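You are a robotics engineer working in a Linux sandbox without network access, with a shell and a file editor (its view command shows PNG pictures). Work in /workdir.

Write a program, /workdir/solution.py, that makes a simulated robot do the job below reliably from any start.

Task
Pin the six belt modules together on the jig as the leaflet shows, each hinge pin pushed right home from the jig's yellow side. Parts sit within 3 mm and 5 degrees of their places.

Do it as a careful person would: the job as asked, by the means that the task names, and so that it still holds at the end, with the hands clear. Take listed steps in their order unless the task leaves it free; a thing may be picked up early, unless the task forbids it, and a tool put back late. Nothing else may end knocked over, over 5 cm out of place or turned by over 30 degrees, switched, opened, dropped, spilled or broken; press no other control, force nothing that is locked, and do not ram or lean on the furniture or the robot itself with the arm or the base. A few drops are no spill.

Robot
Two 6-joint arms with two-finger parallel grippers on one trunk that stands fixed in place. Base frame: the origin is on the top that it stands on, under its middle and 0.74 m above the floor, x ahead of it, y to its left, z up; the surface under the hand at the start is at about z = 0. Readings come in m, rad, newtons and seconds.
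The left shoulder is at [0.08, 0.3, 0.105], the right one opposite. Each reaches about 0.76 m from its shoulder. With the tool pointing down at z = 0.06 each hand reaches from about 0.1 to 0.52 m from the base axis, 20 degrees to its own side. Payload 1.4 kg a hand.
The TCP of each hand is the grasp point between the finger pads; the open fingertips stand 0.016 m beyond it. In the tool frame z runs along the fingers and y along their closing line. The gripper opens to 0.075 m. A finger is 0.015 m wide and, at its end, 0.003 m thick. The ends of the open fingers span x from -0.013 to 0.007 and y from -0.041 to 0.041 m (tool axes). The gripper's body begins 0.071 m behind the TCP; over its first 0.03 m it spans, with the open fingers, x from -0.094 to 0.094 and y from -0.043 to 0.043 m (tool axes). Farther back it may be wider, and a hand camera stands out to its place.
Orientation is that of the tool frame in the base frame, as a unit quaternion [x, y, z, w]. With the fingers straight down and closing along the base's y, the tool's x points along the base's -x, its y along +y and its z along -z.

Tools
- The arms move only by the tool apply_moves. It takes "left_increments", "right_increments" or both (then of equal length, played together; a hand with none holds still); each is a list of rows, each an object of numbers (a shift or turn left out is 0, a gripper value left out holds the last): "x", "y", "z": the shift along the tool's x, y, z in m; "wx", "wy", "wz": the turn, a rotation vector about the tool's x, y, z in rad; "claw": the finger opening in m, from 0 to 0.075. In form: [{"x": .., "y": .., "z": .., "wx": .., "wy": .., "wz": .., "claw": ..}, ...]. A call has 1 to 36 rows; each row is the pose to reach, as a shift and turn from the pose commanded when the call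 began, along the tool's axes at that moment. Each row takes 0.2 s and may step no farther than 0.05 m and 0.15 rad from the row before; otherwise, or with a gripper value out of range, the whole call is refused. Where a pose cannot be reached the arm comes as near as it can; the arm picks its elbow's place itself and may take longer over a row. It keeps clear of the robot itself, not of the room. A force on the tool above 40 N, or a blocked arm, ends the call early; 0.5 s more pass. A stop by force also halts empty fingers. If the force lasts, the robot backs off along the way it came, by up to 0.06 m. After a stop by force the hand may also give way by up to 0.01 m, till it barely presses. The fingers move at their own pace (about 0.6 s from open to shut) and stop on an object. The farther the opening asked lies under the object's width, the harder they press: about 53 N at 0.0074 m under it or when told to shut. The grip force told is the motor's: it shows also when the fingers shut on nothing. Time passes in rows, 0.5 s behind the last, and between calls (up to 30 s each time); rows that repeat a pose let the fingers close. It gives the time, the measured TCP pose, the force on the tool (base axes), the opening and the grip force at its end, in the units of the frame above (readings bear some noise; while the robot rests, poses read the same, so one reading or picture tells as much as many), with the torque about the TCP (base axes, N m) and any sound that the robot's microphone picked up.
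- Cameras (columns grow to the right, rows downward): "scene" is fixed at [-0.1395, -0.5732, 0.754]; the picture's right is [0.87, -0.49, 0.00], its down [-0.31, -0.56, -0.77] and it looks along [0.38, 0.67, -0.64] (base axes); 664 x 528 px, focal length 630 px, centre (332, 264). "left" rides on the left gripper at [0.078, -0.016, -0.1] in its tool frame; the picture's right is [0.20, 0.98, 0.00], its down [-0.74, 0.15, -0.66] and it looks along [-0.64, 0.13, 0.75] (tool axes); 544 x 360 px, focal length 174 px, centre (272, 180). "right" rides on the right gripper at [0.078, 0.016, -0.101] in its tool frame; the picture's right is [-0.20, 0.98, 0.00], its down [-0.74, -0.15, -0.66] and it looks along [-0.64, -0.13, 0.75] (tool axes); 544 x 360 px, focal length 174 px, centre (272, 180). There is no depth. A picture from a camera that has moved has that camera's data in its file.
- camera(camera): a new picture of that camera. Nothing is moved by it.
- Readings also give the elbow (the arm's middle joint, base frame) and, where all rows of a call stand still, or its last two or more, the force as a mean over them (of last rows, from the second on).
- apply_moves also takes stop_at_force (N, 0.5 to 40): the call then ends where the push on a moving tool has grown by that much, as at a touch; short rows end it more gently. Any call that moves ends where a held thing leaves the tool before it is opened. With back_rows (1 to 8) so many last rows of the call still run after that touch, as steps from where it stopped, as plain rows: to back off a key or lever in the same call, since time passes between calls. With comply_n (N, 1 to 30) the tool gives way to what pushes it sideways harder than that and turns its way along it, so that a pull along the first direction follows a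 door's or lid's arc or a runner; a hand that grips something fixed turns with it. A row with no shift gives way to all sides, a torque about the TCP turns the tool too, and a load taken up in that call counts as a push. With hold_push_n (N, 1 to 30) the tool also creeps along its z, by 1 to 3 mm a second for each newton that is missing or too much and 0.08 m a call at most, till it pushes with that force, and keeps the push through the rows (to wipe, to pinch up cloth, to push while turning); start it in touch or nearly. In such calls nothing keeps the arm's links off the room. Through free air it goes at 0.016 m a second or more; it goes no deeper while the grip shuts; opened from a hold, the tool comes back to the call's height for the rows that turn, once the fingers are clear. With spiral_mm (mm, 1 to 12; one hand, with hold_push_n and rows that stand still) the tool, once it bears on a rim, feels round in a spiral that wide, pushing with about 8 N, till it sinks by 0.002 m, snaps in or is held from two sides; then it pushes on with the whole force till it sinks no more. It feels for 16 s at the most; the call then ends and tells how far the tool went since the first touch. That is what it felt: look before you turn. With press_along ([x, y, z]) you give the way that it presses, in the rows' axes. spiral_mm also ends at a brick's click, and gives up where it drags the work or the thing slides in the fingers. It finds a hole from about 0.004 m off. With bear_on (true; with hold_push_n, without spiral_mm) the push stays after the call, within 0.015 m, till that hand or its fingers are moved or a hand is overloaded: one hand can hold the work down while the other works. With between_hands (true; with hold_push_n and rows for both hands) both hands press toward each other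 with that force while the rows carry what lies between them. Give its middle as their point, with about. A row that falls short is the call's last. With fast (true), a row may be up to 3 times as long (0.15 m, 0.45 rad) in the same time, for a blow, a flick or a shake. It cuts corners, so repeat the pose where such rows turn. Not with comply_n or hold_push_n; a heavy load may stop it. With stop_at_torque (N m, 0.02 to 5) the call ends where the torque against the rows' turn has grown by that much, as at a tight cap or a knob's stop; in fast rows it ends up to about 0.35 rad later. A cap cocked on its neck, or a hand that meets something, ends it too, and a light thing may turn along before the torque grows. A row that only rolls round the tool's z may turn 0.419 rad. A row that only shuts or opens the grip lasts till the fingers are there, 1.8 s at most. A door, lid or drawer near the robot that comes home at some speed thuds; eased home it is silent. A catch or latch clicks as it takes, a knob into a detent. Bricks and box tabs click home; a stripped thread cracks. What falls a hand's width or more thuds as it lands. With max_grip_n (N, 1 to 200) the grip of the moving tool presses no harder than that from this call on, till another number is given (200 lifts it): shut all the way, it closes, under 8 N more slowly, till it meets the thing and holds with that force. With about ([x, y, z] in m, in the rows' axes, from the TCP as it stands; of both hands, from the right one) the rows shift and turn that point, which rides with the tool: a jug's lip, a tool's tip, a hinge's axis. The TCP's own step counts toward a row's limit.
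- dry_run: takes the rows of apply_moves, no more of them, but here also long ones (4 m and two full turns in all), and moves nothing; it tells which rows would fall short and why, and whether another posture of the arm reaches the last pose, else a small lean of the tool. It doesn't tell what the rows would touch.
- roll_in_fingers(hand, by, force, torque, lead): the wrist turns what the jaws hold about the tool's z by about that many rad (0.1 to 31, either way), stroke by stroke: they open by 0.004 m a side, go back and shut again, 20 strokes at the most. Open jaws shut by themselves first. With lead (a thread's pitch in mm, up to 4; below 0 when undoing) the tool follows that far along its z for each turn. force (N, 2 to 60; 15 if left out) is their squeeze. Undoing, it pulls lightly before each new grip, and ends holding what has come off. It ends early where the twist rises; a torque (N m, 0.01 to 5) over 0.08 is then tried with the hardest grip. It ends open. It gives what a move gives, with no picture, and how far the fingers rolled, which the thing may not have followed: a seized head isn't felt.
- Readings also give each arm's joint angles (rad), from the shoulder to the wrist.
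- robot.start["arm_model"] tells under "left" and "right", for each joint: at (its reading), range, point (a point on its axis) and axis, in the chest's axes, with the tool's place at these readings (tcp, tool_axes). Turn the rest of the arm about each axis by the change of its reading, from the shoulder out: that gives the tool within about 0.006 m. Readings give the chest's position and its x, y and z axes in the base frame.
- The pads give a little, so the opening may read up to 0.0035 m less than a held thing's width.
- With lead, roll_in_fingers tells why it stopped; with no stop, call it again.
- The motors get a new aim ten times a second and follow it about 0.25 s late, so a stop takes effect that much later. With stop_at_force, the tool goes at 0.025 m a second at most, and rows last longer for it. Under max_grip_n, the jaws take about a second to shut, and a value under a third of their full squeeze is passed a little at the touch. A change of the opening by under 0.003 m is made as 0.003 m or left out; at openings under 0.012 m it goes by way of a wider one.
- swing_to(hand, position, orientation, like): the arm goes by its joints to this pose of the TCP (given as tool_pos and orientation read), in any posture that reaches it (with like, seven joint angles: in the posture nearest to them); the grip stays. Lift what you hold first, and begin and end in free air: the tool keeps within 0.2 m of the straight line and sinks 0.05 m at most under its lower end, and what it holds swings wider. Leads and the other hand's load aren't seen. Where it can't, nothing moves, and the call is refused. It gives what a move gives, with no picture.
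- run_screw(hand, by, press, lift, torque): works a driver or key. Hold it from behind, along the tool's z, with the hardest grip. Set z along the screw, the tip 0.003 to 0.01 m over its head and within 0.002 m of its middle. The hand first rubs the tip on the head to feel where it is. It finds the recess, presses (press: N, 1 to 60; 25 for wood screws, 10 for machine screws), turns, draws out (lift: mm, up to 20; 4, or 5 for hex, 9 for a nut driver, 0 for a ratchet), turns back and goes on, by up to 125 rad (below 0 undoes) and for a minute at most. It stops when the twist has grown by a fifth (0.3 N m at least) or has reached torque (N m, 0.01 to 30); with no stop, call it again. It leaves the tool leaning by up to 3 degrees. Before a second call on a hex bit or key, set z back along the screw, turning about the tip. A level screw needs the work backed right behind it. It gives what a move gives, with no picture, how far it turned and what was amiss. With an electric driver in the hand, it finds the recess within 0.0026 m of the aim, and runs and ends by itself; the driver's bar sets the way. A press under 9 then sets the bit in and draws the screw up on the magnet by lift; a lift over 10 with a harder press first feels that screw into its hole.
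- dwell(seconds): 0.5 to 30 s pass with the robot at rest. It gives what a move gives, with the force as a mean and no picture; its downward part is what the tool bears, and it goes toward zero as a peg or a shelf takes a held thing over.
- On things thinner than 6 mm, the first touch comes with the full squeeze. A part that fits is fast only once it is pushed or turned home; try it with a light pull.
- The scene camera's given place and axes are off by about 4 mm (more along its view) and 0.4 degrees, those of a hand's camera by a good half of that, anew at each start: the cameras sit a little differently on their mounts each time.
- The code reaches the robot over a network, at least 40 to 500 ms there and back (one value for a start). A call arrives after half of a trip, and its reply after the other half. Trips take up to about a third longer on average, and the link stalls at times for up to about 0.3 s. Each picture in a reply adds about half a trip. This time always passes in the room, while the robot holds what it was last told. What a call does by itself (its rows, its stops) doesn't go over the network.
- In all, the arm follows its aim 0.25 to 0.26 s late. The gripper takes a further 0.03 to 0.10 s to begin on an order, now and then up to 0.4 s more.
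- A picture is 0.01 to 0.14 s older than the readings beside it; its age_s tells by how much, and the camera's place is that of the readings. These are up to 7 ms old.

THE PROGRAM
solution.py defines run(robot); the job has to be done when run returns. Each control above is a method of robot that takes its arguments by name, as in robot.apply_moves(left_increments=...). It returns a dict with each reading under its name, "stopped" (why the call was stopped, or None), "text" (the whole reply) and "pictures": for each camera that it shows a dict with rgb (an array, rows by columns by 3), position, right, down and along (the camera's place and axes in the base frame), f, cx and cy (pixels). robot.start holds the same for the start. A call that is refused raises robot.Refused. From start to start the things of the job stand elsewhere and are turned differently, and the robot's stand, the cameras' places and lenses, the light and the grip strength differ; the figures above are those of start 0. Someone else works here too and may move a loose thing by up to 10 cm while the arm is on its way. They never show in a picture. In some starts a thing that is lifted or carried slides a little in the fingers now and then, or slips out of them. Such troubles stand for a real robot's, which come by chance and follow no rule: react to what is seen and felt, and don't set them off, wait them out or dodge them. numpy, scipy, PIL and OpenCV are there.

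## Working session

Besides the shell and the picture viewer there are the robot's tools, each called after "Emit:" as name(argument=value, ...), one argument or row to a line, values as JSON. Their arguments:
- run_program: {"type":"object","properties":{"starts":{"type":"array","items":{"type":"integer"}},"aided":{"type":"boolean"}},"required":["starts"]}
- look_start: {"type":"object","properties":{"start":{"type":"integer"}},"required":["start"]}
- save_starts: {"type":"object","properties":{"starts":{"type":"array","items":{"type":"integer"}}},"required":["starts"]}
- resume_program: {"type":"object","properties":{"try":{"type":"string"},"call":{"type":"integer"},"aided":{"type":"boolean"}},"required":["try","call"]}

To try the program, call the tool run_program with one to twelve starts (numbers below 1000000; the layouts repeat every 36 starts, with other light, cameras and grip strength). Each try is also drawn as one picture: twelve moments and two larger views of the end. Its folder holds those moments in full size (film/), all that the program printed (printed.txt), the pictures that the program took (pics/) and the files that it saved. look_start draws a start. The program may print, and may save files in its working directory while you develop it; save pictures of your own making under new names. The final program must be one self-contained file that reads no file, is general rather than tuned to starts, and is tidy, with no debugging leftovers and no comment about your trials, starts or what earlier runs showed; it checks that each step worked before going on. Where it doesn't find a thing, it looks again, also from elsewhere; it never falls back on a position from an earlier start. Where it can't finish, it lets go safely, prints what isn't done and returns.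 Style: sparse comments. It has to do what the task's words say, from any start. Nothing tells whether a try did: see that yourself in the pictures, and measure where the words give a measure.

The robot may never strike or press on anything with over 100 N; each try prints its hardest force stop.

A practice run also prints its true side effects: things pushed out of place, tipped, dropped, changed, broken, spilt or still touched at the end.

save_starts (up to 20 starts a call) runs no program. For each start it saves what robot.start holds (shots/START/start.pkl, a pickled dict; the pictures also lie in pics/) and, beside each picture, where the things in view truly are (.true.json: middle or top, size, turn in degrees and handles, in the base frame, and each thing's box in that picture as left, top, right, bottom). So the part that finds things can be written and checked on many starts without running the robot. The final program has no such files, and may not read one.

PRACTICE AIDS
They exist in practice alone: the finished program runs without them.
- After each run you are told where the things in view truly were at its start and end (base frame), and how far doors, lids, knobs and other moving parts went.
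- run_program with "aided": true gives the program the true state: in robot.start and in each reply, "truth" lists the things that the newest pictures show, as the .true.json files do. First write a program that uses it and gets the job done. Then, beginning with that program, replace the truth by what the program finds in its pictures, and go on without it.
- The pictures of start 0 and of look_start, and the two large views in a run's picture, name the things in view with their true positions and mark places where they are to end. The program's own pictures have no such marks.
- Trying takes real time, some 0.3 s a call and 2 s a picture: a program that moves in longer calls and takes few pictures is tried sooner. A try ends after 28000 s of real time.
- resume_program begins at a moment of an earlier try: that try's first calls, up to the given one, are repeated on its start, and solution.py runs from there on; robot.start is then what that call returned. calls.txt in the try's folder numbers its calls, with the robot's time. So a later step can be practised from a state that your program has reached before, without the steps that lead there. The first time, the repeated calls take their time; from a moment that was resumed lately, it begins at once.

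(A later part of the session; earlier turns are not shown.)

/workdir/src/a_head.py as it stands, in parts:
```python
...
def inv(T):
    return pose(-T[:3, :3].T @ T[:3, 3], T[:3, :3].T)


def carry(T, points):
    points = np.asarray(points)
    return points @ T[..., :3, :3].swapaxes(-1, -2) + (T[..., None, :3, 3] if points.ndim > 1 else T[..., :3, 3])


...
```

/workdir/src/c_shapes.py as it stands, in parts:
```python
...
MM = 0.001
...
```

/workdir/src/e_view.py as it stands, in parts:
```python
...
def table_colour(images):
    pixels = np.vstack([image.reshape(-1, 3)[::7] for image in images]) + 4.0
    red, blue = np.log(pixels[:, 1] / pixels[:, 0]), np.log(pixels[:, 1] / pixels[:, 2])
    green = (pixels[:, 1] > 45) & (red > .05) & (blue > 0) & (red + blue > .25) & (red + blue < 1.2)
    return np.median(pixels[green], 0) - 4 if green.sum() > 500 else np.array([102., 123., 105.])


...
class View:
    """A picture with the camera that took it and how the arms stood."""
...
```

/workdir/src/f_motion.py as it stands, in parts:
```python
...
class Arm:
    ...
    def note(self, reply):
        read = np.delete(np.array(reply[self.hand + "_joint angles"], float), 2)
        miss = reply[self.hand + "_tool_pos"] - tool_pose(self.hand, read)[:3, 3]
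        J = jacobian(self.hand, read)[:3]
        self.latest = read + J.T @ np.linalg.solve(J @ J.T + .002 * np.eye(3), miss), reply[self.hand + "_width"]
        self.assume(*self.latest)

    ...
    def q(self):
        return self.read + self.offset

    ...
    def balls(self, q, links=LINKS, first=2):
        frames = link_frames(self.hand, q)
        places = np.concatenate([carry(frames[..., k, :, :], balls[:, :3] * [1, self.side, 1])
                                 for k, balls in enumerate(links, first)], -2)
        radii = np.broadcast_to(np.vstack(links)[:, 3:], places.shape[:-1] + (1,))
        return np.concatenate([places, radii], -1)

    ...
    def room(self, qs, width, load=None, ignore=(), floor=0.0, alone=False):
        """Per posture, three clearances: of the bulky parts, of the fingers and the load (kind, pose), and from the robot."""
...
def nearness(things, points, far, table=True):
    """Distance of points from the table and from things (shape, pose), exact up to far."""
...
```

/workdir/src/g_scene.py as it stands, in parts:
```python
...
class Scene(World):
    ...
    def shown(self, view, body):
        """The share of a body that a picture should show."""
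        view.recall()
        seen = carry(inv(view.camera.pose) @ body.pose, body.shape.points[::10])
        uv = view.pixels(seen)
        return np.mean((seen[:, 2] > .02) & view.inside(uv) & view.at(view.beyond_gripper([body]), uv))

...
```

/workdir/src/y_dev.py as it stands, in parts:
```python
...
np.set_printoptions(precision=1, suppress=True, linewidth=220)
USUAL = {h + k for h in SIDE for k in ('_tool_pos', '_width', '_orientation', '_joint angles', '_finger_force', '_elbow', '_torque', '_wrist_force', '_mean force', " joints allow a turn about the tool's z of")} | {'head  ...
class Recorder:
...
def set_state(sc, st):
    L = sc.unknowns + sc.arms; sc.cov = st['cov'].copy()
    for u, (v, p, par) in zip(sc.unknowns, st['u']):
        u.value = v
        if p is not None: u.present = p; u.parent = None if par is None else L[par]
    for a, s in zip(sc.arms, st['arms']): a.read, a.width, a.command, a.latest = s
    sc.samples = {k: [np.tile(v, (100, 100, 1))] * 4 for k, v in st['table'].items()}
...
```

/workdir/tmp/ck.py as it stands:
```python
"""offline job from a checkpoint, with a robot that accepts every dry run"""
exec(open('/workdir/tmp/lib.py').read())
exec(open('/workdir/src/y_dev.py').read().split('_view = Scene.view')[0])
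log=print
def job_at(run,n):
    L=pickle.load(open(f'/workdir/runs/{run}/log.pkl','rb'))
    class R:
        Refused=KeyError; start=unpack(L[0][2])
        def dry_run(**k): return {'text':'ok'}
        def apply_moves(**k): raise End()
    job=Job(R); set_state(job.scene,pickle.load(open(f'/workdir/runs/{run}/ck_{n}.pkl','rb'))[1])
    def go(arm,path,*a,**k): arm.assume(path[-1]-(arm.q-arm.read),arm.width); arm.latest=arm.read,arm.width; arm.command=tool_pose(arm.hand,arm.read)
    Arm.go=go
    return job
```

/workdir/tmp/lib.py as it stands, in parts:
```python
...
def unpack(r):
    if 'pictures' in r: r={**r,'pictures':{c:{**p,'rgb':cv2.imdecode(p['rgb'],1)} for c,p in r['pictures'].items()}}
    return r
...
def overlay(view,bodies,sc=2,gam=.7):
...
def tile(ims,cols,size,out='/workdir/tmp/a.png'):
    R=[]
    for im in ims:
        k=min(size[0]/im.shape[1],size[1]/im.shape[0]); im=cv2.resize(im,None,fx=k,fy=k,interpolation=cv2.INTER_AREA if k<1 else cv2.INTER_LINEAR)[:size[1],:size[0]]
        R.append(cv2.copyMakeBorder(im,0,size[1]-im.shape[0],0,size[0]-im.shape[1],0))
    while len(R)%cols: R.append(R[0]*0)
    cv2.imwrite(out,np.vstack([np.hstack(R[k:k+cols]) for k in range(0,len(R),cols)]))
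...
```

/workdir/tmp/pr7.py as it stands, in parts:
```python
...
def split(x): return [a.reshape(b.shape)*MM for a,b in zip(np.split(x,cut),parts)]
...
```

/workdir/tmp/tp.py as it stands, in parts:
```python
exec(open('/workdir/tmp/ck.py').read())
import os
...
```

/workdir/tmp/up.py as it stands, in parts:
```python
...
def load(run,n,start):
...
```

Emit:
run_program(
  starts=[720,723,725,728,732,737,741,746,750,753],
  aided=true,
)

```text
start 720: the program ran to its end; ended at 304 s after 106 calls; force stops 0; side effects: none; picture: runs/053_start720/film.png
truly, at the start (base frame, m): belt module middle [0.175, 0.423, 0.008], turned -173.0 degrees; flight module middle [0.296, 0.485, 0.022], turned -102.0 degrees; belt module middle [0.293, 0.366, 0.008], turned -65.0 degrees; belt module middle [0.129, 0.554, 0.008], turned 1.0 degrees; flight module middle [0.034, 0.626, 0.022], turned 70.0 degrees; belt module middle [0.327, 0.648, 0.008], turned 112.0 degrees; hinge pin middle [0.217, -0.003, 0.021], turned -90.0 degrees; hinge pin middle [0.217, -0.048, 0.021], turned -90.0 degrees; hinge pin middle [0.217, -0.089, 0.021], turned -90.0 degrees; hinge pin middle [0.217, -0.134, 0.021], turned -90.0 degrees; hinge pin middle [0.217, -0.175, 0.021], turned -90.0 degrees; leaflet middle [0.462, 0.191, 0.133], turned -84.0 degrees
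truly, at the end (base frame, m): belt module middle [0.175, 0.423, 0.008], turned -173.0 degrees; flight module middle [0.296, 0.485, 0.022], turned -102.0 degrees; belt module middle [0.205, 0.295, 0.044], turned -90.0 degrees; belt module middle [0.304, 0.082, 0.008], turned -87.0 degrees; flight module middle [0.022, 0.631, 0.022], turned 66.0 degrees; belt module middle [0.327, 0.648, 0.008], turned 112.0 degrees; hinge pin middle [0.217, -0.003, 0.021], turned -90.0 degrees; hinge pin middle [0.217, -0.048, 0.021], turned -90.0 degrees; hinge pin middle [0.217, -0.089, 0.021], turned -90.0 degrees; hinge pin middle [0.217, -0.134, 0.021], turned -90.0 degrees; hinge pin middle [0.217, -0.175, 0.021], turned -90.0 degrees
laid 1 slant 88 -> True 2 [200.5 560.8  27.5] site [200.  560.7   0. ] 37
toppled 1 True 2 [200.5 560.8  27.5]
laid 1 slant 135 -> True 1 [207.7 561.2   7.9] site [200.  560.3   0. ] 55
toppled 1 True 1 [207.7 561.2   7.9]
forced at 55
laid 1 slant 98 -> True 2 [295.5 139.8  27.5] site [300.  140.3   0. ] 74
laid 1 slant 45 -> True 0 [303.5  79.5   7.9] site [300.   79.5   0. ] 89
The belt is pinned.
troubles 0 odd 0 calls 107

start 723: the program ran to its end; ended at 404 s after 119 calls; force stops 0; side effects: none; picture: runs/053_start723/film.png
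truly, at the start (base frame, m): belt module middle [0.115, -0.134, 0.008], turned -116.0 degrees; flight module middle [0.253, 0.104, 0.022], turned -89.0 degrees; belt module middle [0.304, -0.12, 0.008], turned -137.0 degrees; belt module middle [0.273, -0.01, 0.008], turned -171.0 degrees; flight module middle [0.135, 0.163, 0.022], turned 179.0 degrees; belt module middle [0.368, 0.107, 0.008], turned 17.0 degrees; hinge pin middle [0.217, -0.403, 0.021], turned -90.0 degrees; hinge pin middle [0.217, -0.448, 0.021], turned -90.0 degrees; hinge pin middle [0.217, -0.489, 0.021], turned -90.0 degrees; hinge pin middle [0.217, -0.534, 0.021], turned -90.0 degrees; hinge pin middle [0.217, -0.575, 0.021], turned -90.0 degrees; leaflet middle [0.503, -0.192, 0.133], turned -86.0 degrees
truly, at the end (base frame, m): belt module middle [0.115, -0.134, 0.008], turned -116.0 degrees; flight module middle [0.205, -0.143, 0.058], turned 90.0 degrees; belt module middle [0.304, -0.12, 0.008], turned -137.0 degrees; belt module middle [0.273, -0.01, 0.008], turned -171.0 degrees; flight module middle [0.201, 0.099, 0.022], turned -31.0 degrees; belt module middle [0.368, 0.107, 0.008], turned 17.0 degrees; hinge pin middle [0.217, -0.403, 0.021], turned -90.0 degrees; hinge pin middle [0.217, -0.448, 0.021], turned -90.0 degrees; hinge pin middle [0.217, -0.489, 0.021], turned -90.0 degrees; hinge pin middle [0.217, -0.534, 0.021], turned -90.0 degrees; hinge pin middle [0.217, -0.575, 0.021], turned -90.0 degrees
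laid 2 slant 88 -> True 1 [ 351.5 -172.3   23.1] site [ 350.  -197.1    0. ] 40
toppled 2 True 1 [ 351.5 -172.3   23.1]
laid 2 slant 88 -> True 2 [253.5 103.7  27.5] site [250.  103.2   0. ] 61
toppled 2 True 2 [253.5 103.7  27.5]
forced at 61
laid 2 slant 70 -> True 0 [ 352.6 -360.2    7.9] site [ 350.  -377.7    0. ] 81
The belt is pinned.
troubles 0 odd 0 calls 120

start 725: the program ran to its end; ended at 336 s after 110 calls; force stops 0; side effects: none; picture: runs/053_start725/film.png
truly, at the start (base frame, m): belt module middle [0.157, -0.003, 0.008], turned -57.0 degrees; flight module middle [0.363, 0.103, 0.022], turned 163.0 degrees; belt module middle [0.351, 0.009, 0.008], turned -85.0 degrees; belt module middle [0.268, 0.119, 0.008], turned -71.0 degrees; flight module middle [0.096, 0.097, 0.022], turned 31.0 degrees; belt module middle [0.33, 0.24, 0.008], turned 123.0 degrees; hinge pin middle [0.267, -0.353, 0.021], turned -90.0 degrees; hinge pin middle [0.267, -0.398, 0.021], turned -90.0 degrees; hinge pin middle [0.267, -0.439, 0.021], turned -90.0 degrees; hinge pin middle [0.267, -0.484, 0.021], turned -90.0 degrees; hinge pin middle [0.267, -0.525, 0.021], turned -90.0 degrees
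truly, at the end (base frame, m): belt module middle [0.358, -0.205, 0.008], turned -27.0 degrees; flight module middle [0.363, 0.103, 0.022], turned 163.0 degrees; belt module middle [0.255, -0.055, 0.044], turned -90.0 degrees; belt module middle [0.268, 0.119, 0.008], turned -71.0 degrees; flight module middle [0.096, 0.097, 0.022], turned 31.0 degrees; belt module middle [0.33, 0.24, 0.008], turned 123.0 degrees; hinge pin middle [0.267, -0.354, 0.021], turned -90.0 degrees; hinge pin middle [0.267, -0.398, 0.021], turned -90.0 degrees; hinge pin middle [0.267, -0.439, 0.021], turned -90.0 degrees; hinge pin middle [0.267, -0.484, 0.021], turned -90.0 degrees; hinge pin middle [0.267, -0.525, 0.021], turned -90.0 degrees
laid 1 slant 88 -> True 2 [147.4 -25.9  27.5] site [150.  -30.2   0. ] 39
toppled 1 True 2 [147.4 -25.9  27.5]
laid 1 slant 135 -> True 1 [352.2 -97.8   7.9] site [350.  -91.8   0. ] 56
toppled 1 True 1 [352.2 -97.8   7.9]
forced at 56
laid 1 slant 98 -> True 2 [ 349.4 -273.2   27.5] site [ 350.  -272.9    0. ] 76
laid 1 slant 45 -> True 0 [ 353.4 -208.9    7.9] site [ 350.  -212.1    0. ] 92
The belt is pinned.
troubles 0 odd 0 calls 111

start 728: the program ran to its end; ended at 309 s after 109 calls; force stops 0; side effects: none; picture: runs/053_start728/film.png
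truly, at the start (base frame, m): belt module middle [0.157, -0.035, 0.008], turned -146.0 degrees; flight module middle [0.461, 0.028, 0.022], turned 113.0 degrees; belt module middle [0.336, 0.014, 0.008], turned 75.0 degrees; belt module middle [0.25, 0.011, 0.008], turned -84.0 degrees; flight module middle [0.325, 0.249, 0.022], turned -176.0 degrees; belt module middle [0.463, 0.128, 0.008], turned 163.0 degrees; hinge pin middle [0.267, -0.403, 0.021], turned -90.0 degrees; hinge pin middle [0.267, -0.448, 0.021], turned -90.0 degrees; hinge pin middle [0.267, -0.489, 0.021], turned -90.0 degrees; hinge pin middle [0.267, -0.534, 0.021], turned -90.0 degrees; hinge pin middle [0.267, -0.575, 0.021], turned -90.0 degrees
truly, at the end (base frame, m): belt module middle [0.157, -0.035, 0.008], turned -146.0 degrees; flight module middle [0.255, -0.143, 0.058], turned -89.0 degrees; belt module middle [0.336, 0.014, 0.008], turned 75.0 degrees; belt module middle [0.25, 0.011, 0.008], turned -84.0 degrees; flight module middle [0.242, 0.095, 0.022], turned 84.0 degrees; belt module middle [0.463, 0.128, 0.008], turned 163.0 degrees; hinge pin middle [0.267, -0.403, 0.021], turned -90.0 degrees; hinge pin middle [0.267, -0.448, 0.021], turned -90.0 degrees; hinge pin middle [0.267, -0.489, 0.021], turned -90.0 degrees; hinge pin middle [0.267, -0.534, 0.021], turned -90.0 degrees; hinge pin middle [0.267, -0.575, 0.021], turned -90.0 degrees
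laid 2 slant 88 -> True 1 [297.9 132.4  23.1] site [300.  102.1   0. ] 35
toppled 2 True 1 [297.9 132.4  23.1]
laid 2 slant 88 -> True 2 [400.2 -72.3  27.5] site [400.  -77.8   0. ] 51
toppled 2 True 2 [400.2 -72.3  27.5]
forced at 51
laid 2 slant 45 -> True 0 [249.7  95.2   7.9] site [250.  102.1   0. ] 70
The belt is pinned.
troubles 0 odd 0 calls 110

start 732: the program ran to its end; ended at 183 s after 72 calls; force stops 0; side effects: none; picture: runs/053_start732/film.png
truly, at the start (base frame, m): belt module middle [0.196, 0.025, 0.008], turned 4.0 degrees; flight module middle [0.382, 0.098, 0.022], turned 2.0 degrees; belt module middle [0.381, 0.014, 0.008], turned -58.0 degrees; belt module middle [0.124, 0.126, 0.008], turned -170.0 degrees; flight module middle [0.153, 0.22, 0.022], turned -18.0 degrees; belt module middle [0.316, 0.236, 0.008], turned -136.0 degrees; hinge pin middle [0.267, -0.403, 0.021], turned -90.0 degrees; hinge pin middle [0.267, -0.448, 0.021], turned -90.0 degrees; hinge pin middle [0.267, -0.489, 0.021], turned -90.0 degrees; hinge pin middle [0.267, -0.534, 0.021], turned -90.0 degrees; hinge pin middle [0.267, -0.575, 0.021], turned -90.0 degrees
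truly, at the end (base frame, m): belt module middle [0.196, 0.025, 0.008], turned 4.0 degrees; flight module middle [0.255, -0.143, 0.058], turned 90.0 degrees; belt module middle [0.381, 0.014, 0.008], turned -58.0 degrees; belt module middle [0.124, 0.126, 0.008], turned -170.0 degrees; flight module middle [0.153, 0.22, 0.022], turned -18.0 degrees; belt module middle [0.316, 0.236, 0.008], turned -136.0 degrees; hinge pin middle [0.267, -0.403, 0.021], turned -90.0 degrees; hinge pin middle [0.267, -0.448, 0.021], turned -90.0 degrees; hinge pin middle [0.267, -0.575, 0.021], turned -90.0 degrees
laid 2 slant 88 -> True 1 [ 349.  -163.    23.1] site [ 350.  -137.6    0. ] 35
toppled 2 True 1 [ 349.  -163.    23.1]
forced at 35
laid 2 slant 45 -> True 0 [ 351.7 -192.6    7.9] site [ 350.  -197.7    0. ] 54
The belt is pinned.
troubles 0 odd 0 calls 73

start 737: the program ran to its end; ended at 211 s after 78 calls; force stops 0; side effects: none; picture: runs/053_start737/film.png
truly, at the start (base frame, m): belt module middle [0.183, 0.461, 0.008], turned -4.0 degrees; flight module middle [0.557, 0.561, 0.022], turned -47.0 degrees; belt module middle [0.377, 0.527, 0.008], turned -173.0 degrees; belt module middle [0.257, 0.491, 0.008], turned -88.0 degrees; flight module middle [0.126, 0.67, 0.022], turned -137.0 degrees; belt module middle [0.461, 0.626, 0.008], turned -119.0 degrees; hinge pin middle [0.267, 0.047, 0.021], turned -90.0 degrees; hinge pin middle [0.267, 0.002, 0.021], turned -90.0 degrees; hinge pin middle [0.267, -0.039, 0.021], turned -90.0 degrees; hinge pin middle [0.267, -0.084, 0.021], turned -90.0 degrees; hinge pin middle [0.267, -0.125, 0.021], turned -90.0 degrees; leaflet middle [0.455, 0.215, 0.133], turned -78.0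 degrees
truly, at the end (base frame, m): belt module middle [0.163, 0.014, 0.008], turned 150.0 degrees; flight module middle [0.557, 0.561, 0.022], turned -47.0 degrees; belt module middle [0.377, 0.527, 0.008], turned -173.0 degrees; belt module middle [0.255, 0.345, 0.044], turned -90.0 degrees; flight module middle [0.126, 0.67, 0.022], turned -137.0 degrees; belt module middle [0.461, 0.626, 0.008], turned -119.0 degrees; hinge pin middle [0.267, 0.047, 0.021], turned -90.0 degrees; hinge pin middle [0.267, 0.002, 0.021], turned -90.0 degrees; hinge pin middle [0.267, -0.039, 0.021], turned -90.0 degrees; hinge pin middle [0.267, -0.084, 0.021], turned -90.0 degrees; hinge pin middle [0.267, -0.125, 0.021], turned -90.0 degrees
laid 1 slant 88 -> True 2 [150.6 558.7  27.5] site [150.  554.2   0. ] 37
toppled 1 True 2 [150.6 558.7  27.5]
forcing failed a part is not in the fingers as it was
forced at 48
laid 1 slant 55 -> True 0 [156.1  18.5   7.9] site [150.   15.1   0. ] 57
The belt is pinned.
troubles 0 odd 0 calls 79

start 741: the program ran to its end; ended at 164 s after 57 calls; force stops 0; side effects: none; picture: runs/053_start741/film.png
truly, at the start (base frame, m): belt module middle [0.175, -0.022, 0.008], turned 158.0 degrees; flight module middle [0.328, 0.028, 0.022], turned -164.0 degrees; belt module middle [0.34, -0.076, 0.008], turned 114.0 degrees; belt module middle [0.297, 0.121, 0.008], turned -73.0 degrees; flight module middle [0.317, 0.223, 0.022], turned -24.0 degrees; belt module middle [0.42, 0.169, 0.008], turned 3.0 degrees; hinge pin middle [0.267, -0.403, 0.021], turned -90.0 degrees; hinge pin middle [0.267, -0.448, 0.021], turned -90.0 degrees; hinge pin middle [0.267, -0.489, 0.021], turned -90.0 degrees; hinge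 pin middle [0.267, -0.534, 0.021], turned -90.0 degrees; hinge pin middle [0.267, -0.575, 0.021], turned -90.0 degrees
truly, at the end (base frame, m): belt module middle [0.255, -0.105, 0.044], turned 90.0 degrees; flight module middle [0.402, 0.019, 0.022], turned -165.0 degrees; belt module middle [0.34, -0.076, 0.008], turned 114.0 degrees; belt module middle [0.297, 0.121, 0.008], turned -73.0 degrees; flight module middle [0.317, 0.223, 0.022], turned -24.0 degrees; belt module middle [0.42, 0.169, 0.008], turned 3.0 degrees; hinge pin middle [0.267, -0.403, 0.021], turned -90.0 degrees; hinge pin middle [0.267, -0.448, 0.021], turned -90.0 degrees; hinge pin middle [0.267, -0.489, 0.021], turned -90.0 degrees; hinge pin middle [0.267, -0.534, 0.021], turned -90.0 degrees; hinge pin middle [0.267, -0.575, 0.021], turned -90.0 degrees
forcing failed a part is not in the fingers as it was
forced at 29
The belt is pinned.
troubles 0 odd 0 calls 58

start 746: the program ran to its end; ended at 118 s after 49 calls; force stops 0; side effects: none; picture: runs/053_start746/film.png
truly, at the start (base frame, m): belt module middle [0.108, -0.003, 0.008], turned -45.0 degrees; flight module middle [0.264, 0.09, 0.022], turned 176.0 degrees; belt module middle [0.1, 0.124, 0.008], turned -100.0 degrees; flight module middle [0.216, 0.293, 0.022], turned -78.0 degrees; belt module middle [0.39, 0.17, 0.008], turned -66.0 degrees; hinge pin middle [0.217, -0.403, 0.021], turned -90.0 degrees; hinge pin middle [0.217, -0.448, 0.021], turned -90.0 degrees; hinge pin middle [0.217, -0.489, 0.021], turned -90.0 degrees; hinge pin middle [0.217, -0.534, 0.021], turned -90.0 degrees; hinge pin middle [0.217, -0.575, 0.021], turned -90.0 degrees; leaflet middle [0.49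, -0.246, 0.133], turned -80.0 degrees
truly, at the end (base frame, m): belt module middle [0.108, -0.003, 0.008], turned -45.0 degrees; flight module middle [0.263, 0.091, 0.022], turned 176.0 degrees; belt module middle [0.205, -0.105, 0.044], turned -90.0 degrees; belt module middle [0.1, 0.124, 0.008], turned -100.0 degrees; flight module middle [0.216, 0.293, 0.022], turned -78.0 degrees; belt module middle [0.4, 0.119, 0.008], turned -68.0 degrees; hinge pin middle [0.217, -0.403, 0.021], turned -90.0 degrees; hinge pin middle [0.217, -0.448, 0.021], turned -90.0 degrees; hinge pin middle [0.217, -0.489, 0.021], turned -90.0 degrees; hinge pin middle [0.217, -0.534, 0.021], turned -90.0 degrees; hinge pin middle [0.217, -0.575, 0.021], turned -90.0 degrees
forcing failed the right arm is held up
forced at 27
The belt is pinned.
troubles 0 odd 0 calls 50

start 750: the program ran to its end; ended at 148 s after 56 calls; force stops 0; side effects: none; picture: runs/053_start750/film.png
truly, at the start (base frame, m): belt module middle [0.275, 0.204, 0.008], turned 9.0 degrees; flight module middle [0.4, 0.262, 0.022], turned -73.0 degrees; belt module middle [0.356, 0.034, 0.008], turned -92.0 degrees; belt module middle [0.121, 0.124, 0.008], turned -48.0 degrees; flight module middle [0.214, 0.339, 0.022], turned 159.0 degrees; belt module middle [0.308, 0.364, 0.008], turned -53.0 degrees; hinge pin middle [0.267, -0.253, 0.021], turned -90.0 degrees; hinge pin middle [0.267, -0.298, 0.021], turned -90.0 degrees; hinge pin middle [0.267, -0.339, 0.021], turned -90.0 degrees; hinge pin middle [0.267, -0.384, 0.021], turned -90.0 degrees; hinge pin middle [0.267, -0.425, 0.021], turned -90.0 degrees; leaflet middle [0.516, -0.01, 0.133], turned -90.0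 degrees
truly, at the end (base frame, m): belt module middle [0.272, 0.202, 0.008], turned 9.0 degrees; flight module middle [0.255, 0.007, 0.058], turned -90.0 degrees; belt module middle [0.356, 0.034, 0.008], turned -92.0 degrees; belt module middle [0.121, 0.124, 0.008], turned -48.0 degrees; flight module middle [0.214, 0.339, 0.022], turned 159.0 degrees; belt module middle [0.308, 0.364, 0.008], turned -53.0 degrees; hinge pin middle [0.267, -0.253, 0.021], turned -90.0 degrees; hinge pin middle [0.267, -0.298, 0.021], turned -90.0 degrees; hinge pin middle [0.267, -0.339, 0.021], turned -90.0 degrees; hinge pin middle [0.267, -0.384, 0.021], turned -90.0 degrees; hinge pin middle [0.267, -0.425, 0.021], turned -90.0 degrees
forcing failed the fingers met something beside a part
forced at 32
The belt is pinned.
troubles 0 odd 0 calls 57

start 753: the program ran to its end; ended at 188 s after 64 calls; force stops 0; side effects: none; picture: runs/053_start753/film.png
truly, at the start (base frame, m): belt module middle [0.072, 0.107, 0.008], turned -1.0 degrees; flight module middle [0.337, 0.257, 0.022], turned 126.0 degrees; belt module middle [0.386, 0.145, 0.008], turned 57.0 degrees; belt module middle [0.182, 0.3, 0.008], turned -169.0 degrees; belt module middle [0.324, 0.379, 0.008], turned 23.0 degrees; hinge pin middle [0.267, -0.253, 0.021], turned -90.0 degrees; hinge pin middle [0.267, -0.298, 0.021], turned -90.0 degrees; hinge pin middle [0.267, -0.339, 0.021], turned -90.0 degrees; hinge pin middle [0.267, -0.384, 0.021], turned -90.0 degrees; hinge pin middle [0.267, -0.425, 0.021], turned -90.0 degrees; leaflet middle [0.431, -0.128, 0.133], turned -91.0 degrees
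truly, at the end (base frame, m): belt module middle [0.072, 0.107, 0.008], turned -1.0 degrees; flight module middle [0.337, 0.257, 0.022], turned 126.0 degrees; belt module middle [0.386, 0.145, 0.008], turned 57.0 degrees; belt module middle [0.151, -0.11, 0.008], turned 90.0 degrees; belt module middle [0.255, 0.045, 0.044], turned -90.0 degrees; hinge pin middle [0.267, -0.253, 0.021], turned -90.0 degrees; hinge pin middle [0.267, -0.298, 0.021], turned -90.0 degrees; hinge pin middle [0.267, -0.339, 0.021], turned -90.0 degrees; hinge pin middle [0.267, -0.384, 0.021], turned -90.0 degrees; hinge pin middle [0.267, -0.425, 0.021], turned -90.0 degrees
forcing failed a part is not in the fingers as it was
forced at 31
The belt is pinned.
troubles 0 odd 0 calls 65
```

```bash
cd /workdir; for s in 741 753 746 750; do echo == $s; sed -n '/FORCE/,/CHECKPOINT/p' runs/053_start$s/log.txt | cut -c1-200 | head -40; done
```

```text
== 741
FORCE 1 3.1112676386678935 [(np.int64(0), np.int64(1), np.int64(35)), (np.int64(0), np.int64(1), np.int64(35))]
   route left 0.25 0.0
      [21] jig ok s0.90 [-2.9  2.3  3.1  3.6  7.7  0.9]
      [21] 1 ok s0.67 [-0.1  0.1 -0.2  0.4  0.1  0.6]
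      [23] jig ok s0.89 [-0.4  1.   1.4  2.3  1.5  0.2]
      [23] 1 ok s0.63 [ 0.   0.3 -0.1  0.5  0.8 -0.1]
   miss [ 0.7 -1.3  0.4 -8.4 -2.5 -1.1]
   at part [ 0.8 -0.5 -0.5  2.5 -3.4  0.6]
   width 0.0528
      [27] jig ok s0.87 [ 1.1  0.4  1.1  2.6 -0.7 -5.7]
      [27] rack FAIL s0.00 [-0. -0.  0. -0. -0.  0.]
      [27] 1 ok s0.48 
      [27] 1 FAIL s0.00 
   load 0.48 0.0 0.0
   swung [0. 0. 0. 0. 0. 0.]
CHECKPOINT module 1 is not on the jig 28
== 753
FORCE 1 3.705043585707542 [(np.int64(0), np.int64(1), np.int64(48)), (np.int64(0), np.int64(0), np.int64(48))]
   route left 0.25 0.0
      [21] 1 ok s0.85 [-0.3  0.7  1.1 -2.8 -2.   0.1]
      [23] 1 ok s0.80 [-0.2  0.2 -0.3 -2.1  0.1 -0.5]
   miss [-1.2 -0.5  0.4  1.1 -1.  -0.4]
   at part [ 0.9 -0.2 -0.6 -5.1 -3.2  2.6]
   width 0.053
      [27] 1 ok s0.81 
      [27] 1 ok s0.80 
   load 0.81 0.8 0.46
      [27] 1 ok s0.81 
   route left 0 0.37
      [29] jig ok s0.88 [-1.2 -1.4 -1.5  1.2  7.4 -2.9]
      [29] rack ok s0.64 [-0.1  0.  -0.1 -0.2  0.2  0.3]
      [29] 1 ok s0.49 
      [29] 1 FAIL s0.00 
   load 0.49 0.0 0.0
   swung [ -0.2  -0.    0.4   0.2 -41.2  -0.1]
CHECKPOINT module 1 is not on the jig 30
== 746
FORCE 1 6.506723802296229 [(np.int64(1), np.int64(1), np.int64(1)), (np.int64(1), np.int64(0), np.int64(1))]
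   route right 0.25 0.16
      [21] 1 FAIL s0.00 [ 4.   2.2 -1.  -5.  -7.7  2.2]
      [21] 1 ok s0.80 [ 3.4  3.7 -1.  -5.7 -7.4  1.1]
      [23] 1 ok s0.72 [ 1.3  1.1  0.7  1.8  0.  -1.3]
   miss [ 1.3 -1.1  0.7 10.1  1.  -6.7]
CHECKPOINT module 1 is not on the jig 26
== 750
FORCE 2 8.231574066224821 [(np.int64(0), np.int64(0), np.int64(65)), (np.int64(0), np.int64(1), np.int64(65))]
   route left 0.25 0.0
      [21] 2 ok s0.82 [ 1.3 -2.2 -4.6 -4.4 -5.6 -0. ]
      [23] 2 ok s0.83 [ 0.1 -0.9 -1.4 -0.2 -1.3 -0.7]
   miss [-0.8  0.4 -0.   1.7 -1.6 -0.2]
   route left 0 0.0
   route left 0.25 0.0
      [31] jig ok s0.85 [ 1.  -6.7 -1.6 -0.4 -6.3 -0.4]
      [31] rack ok s0.81 [ 0.1 -0.1 -0.2  0.2  0.3  0.2]
   FOUND 2 [217.  344.9   7.9] yaw -20 pitch -0 truth flight module [214. 339.  22.] 159.0 [0.0, 0.044]
CHECKPOINT module 2 is not on the jig 31
```

```bash
cd /workdir && cat > tmp/ov.py <<'E'
exec(open('/workdir/tmp/ck.py').read())
log=lambda *a: None
ims=[]
for spec in sys.argv[1:]:
    run,n=spec.split(':'); n=int(n)
    L=pickle.load(open(f'/workdir/runs/{run}/log.pkl','rb'))
    class R: Refused=KeyError; start=unpack(L[0][2])
    sc=Scene(R); set_state(sc,L[n][1]['state']); name=L[n][1]['camera']; arm=sc.arms[name=='right']
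    v=View(sc,arm.camera,unpack(L[n][2])['pictures'][name],table_colour(sc.samples[name]))
    im=overlay(v,[b for b in sc.modules if b.present and (b.parent is arm or not arm.load) and sc.shown(v,b)>.2],3)
    im=im[150:810,400:1250]; cv2.putText(im,spec,(3,28),0,1,(0,0,255),2); ims.append(im)
tile(ims,3,(600,466))
E
python tmp/ov.py 053_start741:23 053_start741:27 053_start753:27 053_start753:29 053_start746:23 053_start750:23; python - <<'E'
import pickle,numpy as np
np.set_printoptions(precision=4,suppress=True,linewidth=200)
for r,h in (('746','right'),('750','left')):
    L=pickle.load(open(f'/workdir/runs/053_start{r}/log.pkl','rb'))
    for i in range(22,28):
        n,k,x=L[i]
        if n=='apply_moves': print(r,i,len(k[h+'_increments']),{a:round(b,4) for a,b in k[h+'_increments'][-1].items()},x[h+'_tool_pos'],x[h+'_wrist_force'],x[h+'_joint angles'],x['stopped'])
E
```

```text
746 22 18 {'x': 0.0024, 'y': -0.0477, 'z': 0.03, 'wx': 0.0418, 'wy': 0.0039, 'wz': 0.0277} [0.3949, 0.1108, 0.0323] [-0.7, -0.6, -0.8] [0.969, 0.681, 0.0, 1.368, 0.511, 1.955, 0.487] None
746 24 3 {'x': 0.0129, 'y': -0.0024, 'z': 0.017, 'wx': 0.0016, 'wy': 0.0026, 'wz': 0.0125} [0.3955, 0.1129, 0.0311] [-2.9, -5.7, 7.1] [0.962, 0.667, 0.0, 1.405, 0.463, 1.927, 0.483] None
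746 25 4 {'x': -0.0134, 'y': 0.0043, 'z': -0.0153, 'wx': -0.0327, 'wy': -0.0125, 'wz': -0.0026} [0.3944, 0.1128, 0.0324] [-1.3, -2.5, 0.6] [0.962, 0.665, 0.0, 1.4, 0.471, 1.923, 0.483] None
746 26 8 {'x': -0.0363, 'y': 0.0008, 'z': -0.0561, 'wx': -0.0048, 'wy': -0.0006, 'wz': 0.0005} [0.3896, 0.1105, 0.0924] [0.6, 0.1, -1.1] [0.969, 0.613, 0.0, 1.239, 0.693, 1.929, 0.489] None
746 27 26 {'x': 0.1266, 'y': -0.1509, 'z': -0.088, 'wx': -0.5591, 'wy': 0.6053, 'wz': -1.451} [0.3015, -0.0855, 0.0809] [1.8, 1.4, 0.7] [0.833, 0.321, 0.0, 1.627, 1.237, 1.545, -1.061] None
750 22 16 {'x': 0.0061, 'y': 0.0047, 'z': 0.0449, 'wx': -0.0014, 'wy': 0.0003, 'wz': -0.0037} [0.2183, 0.3346, 0.0365] [-0.5, 0.8, 0.7] [0.126, 0.346, 0.0, 2.084, 1.292, 1.826, -0.291] None
750 24 3 {'x': -0.01, 'y': -0.0016, 'z': 0.017, 'wx': -0.0024, 'wy': 0.0058, 'wz': 0.0006} [0.2169, 0.335, 0.0272] [-0.4, 0.8, 9.4] [0.124, 0.363, 0.0, 2.105, 1.255, 1.826, -0.291] None
750 25 2 {'x': -0.0005, 'y': -0.0012, 'z': 0.0049, 'wx': 0.0011, 'wy': 0.0137, 'wz': 0.0051} [0.2167, 0.3346, 0.0269] [3.0, 1.6, 11.8] [0.124, 0.37, 0.0, 2.101, 1.258, 1.822, -0.297] None
750 26 2 {'x': 0.0013, 'y': -0.0001, 'z': 0.0008, 'wx': -0.0053, 'wy': 0.0059, 'wz': -0.0042} [0.2166, 0.3347, 0.0268] [2.6, 0.6, 11.9] [0.126, 0.37, 0.0, 2.101, 1.258, 1.822, -0.297] None
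750 27 2 {'x': 0.0001, 'y': 0.0001, 'z': -0.0, 'wx': -0.0027, 'wy': 0.0007, 'wz': -0.0068} [0.2164, 0.3347, 0.0269] [3.1, 0.8, 12.6] [0.124, 0.37, 0.0, 2.101, 1.258, 1.822, -0.298] None
```

View /workdir/tmp/a.png

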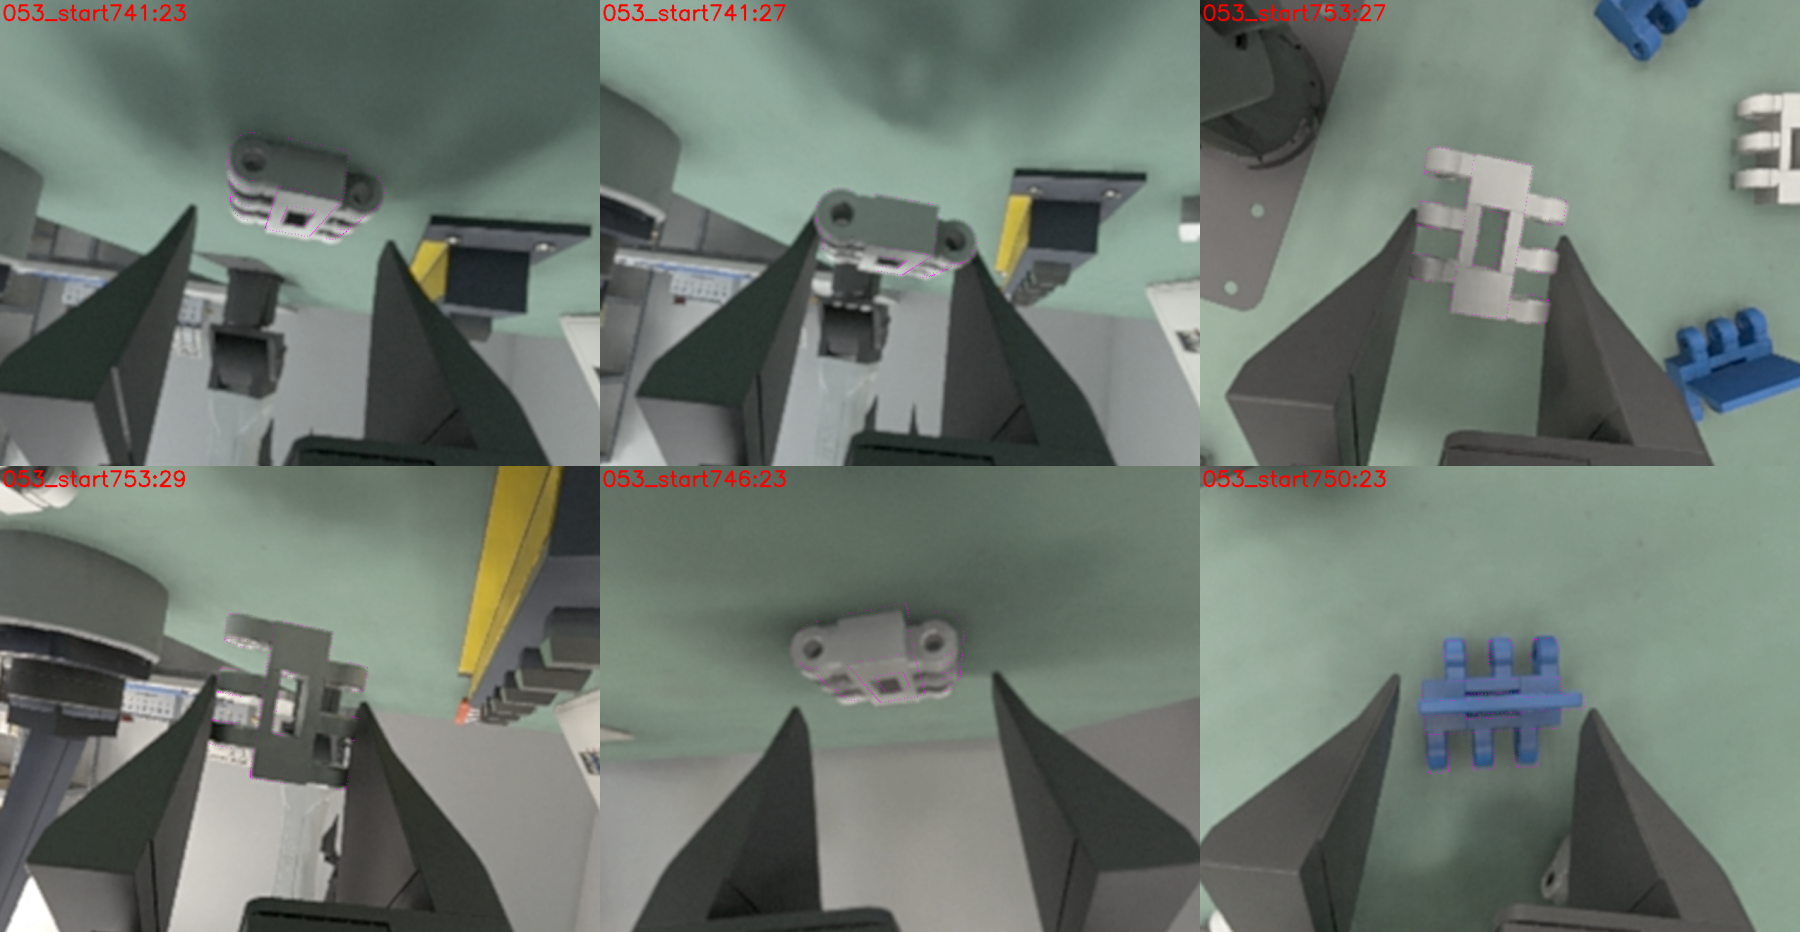

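```bash
cd /workdir && cat > tmp/q.py <<'E'
exec(open('/workdir/tmp/ck.py').read())
log=lambda *a: None
L=pickle.load(open(f'/workdir/runs/053_start746/log.pkl','rb'))
class R: Refused=KeyError; start=unpack(L[0][2])
sc=Scene(R); set_state(sc,L[23][1]['state']); arm=sc.arms[1]; arm.note(L[24][2])
print(arm.pose*1e3, arm.room(arm.q[None],.071)*1e3)
B=arm.balls(arm.q)
for m in sc.modules+[sc.jig,sc.leaflet]:
    d=nearness([(m.shape,m.pose)],B[:,:3],.2,False)-B[:,3]; k=d.argmin(); print(m.kind,m.place*1e3,k,len(B),B[k]*1e3,round(d[k]*1e3,1))
k=(B[:,2]-B[:,3]).argmin(); print(k,B[k]*1e3)
m=sc.modules[1]; print('fin in tool', carry(inv(arm.pose)@m.pose,np.array([[-26.8,0,35.9],[0,0,35.9],[26.8,0,35.9]])*MM)*1e3)
E
python tmp/q.py; ls runs/053_start746/film
```

```text
[[-679.9 -406.2  610.5  377.4]
 [-282.6  913.4  293.   140.6]
 [-676.7   26.7 -735.8   33.8]
 [   0.    -0.     0.  1000. ]] [[  0.8]
 [ 10.8]
 [163. ]]
1 [385.  143.    7.9] 33 42 [335.8 120.3  94.5  19. ] 64.0
2 [217.4 299.4   7.9] 31 42 [320.3 155.   95.5  19. ] 147.7
1 [114.3   0.6   7.9] 41 42 [244.   98.1  57.   23. ] 117.1
1 [105.2 126.8   7.9] 41 42 [244.   98.1  57.   23. ] 98.4
2 [265.9  94.6   7.9] 41 42 [244.   98.1  57.   23. ] 0.8
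1 [298.  -62.3   7.9] 35 42 [351.2  85.6  93.5  19. ] 123.7
jig [ 214.3 -194.6    0. ] 41 42 [244.   98.1  57.   23. ] 128.8
leaflet [ 407.6 -261.1    0. ] 10 42 [290.9  60.5 244.5  36. ] 106.3
41 [244.   98.1  57.   23. ]
fin in tool [[ 76.6 215.5 -76.2]
 [ 57.1 210.2 -58.5]
 [ 37.7 204.9 -40.8]]
00_0s.png
01_6s.png
02_19s.png
03_25s.png
04_34s.png
05_54s.png
06_67s.png
07_77s.png
08_89s.png
09_97s.png
10_114s.png
11_118s.png
```

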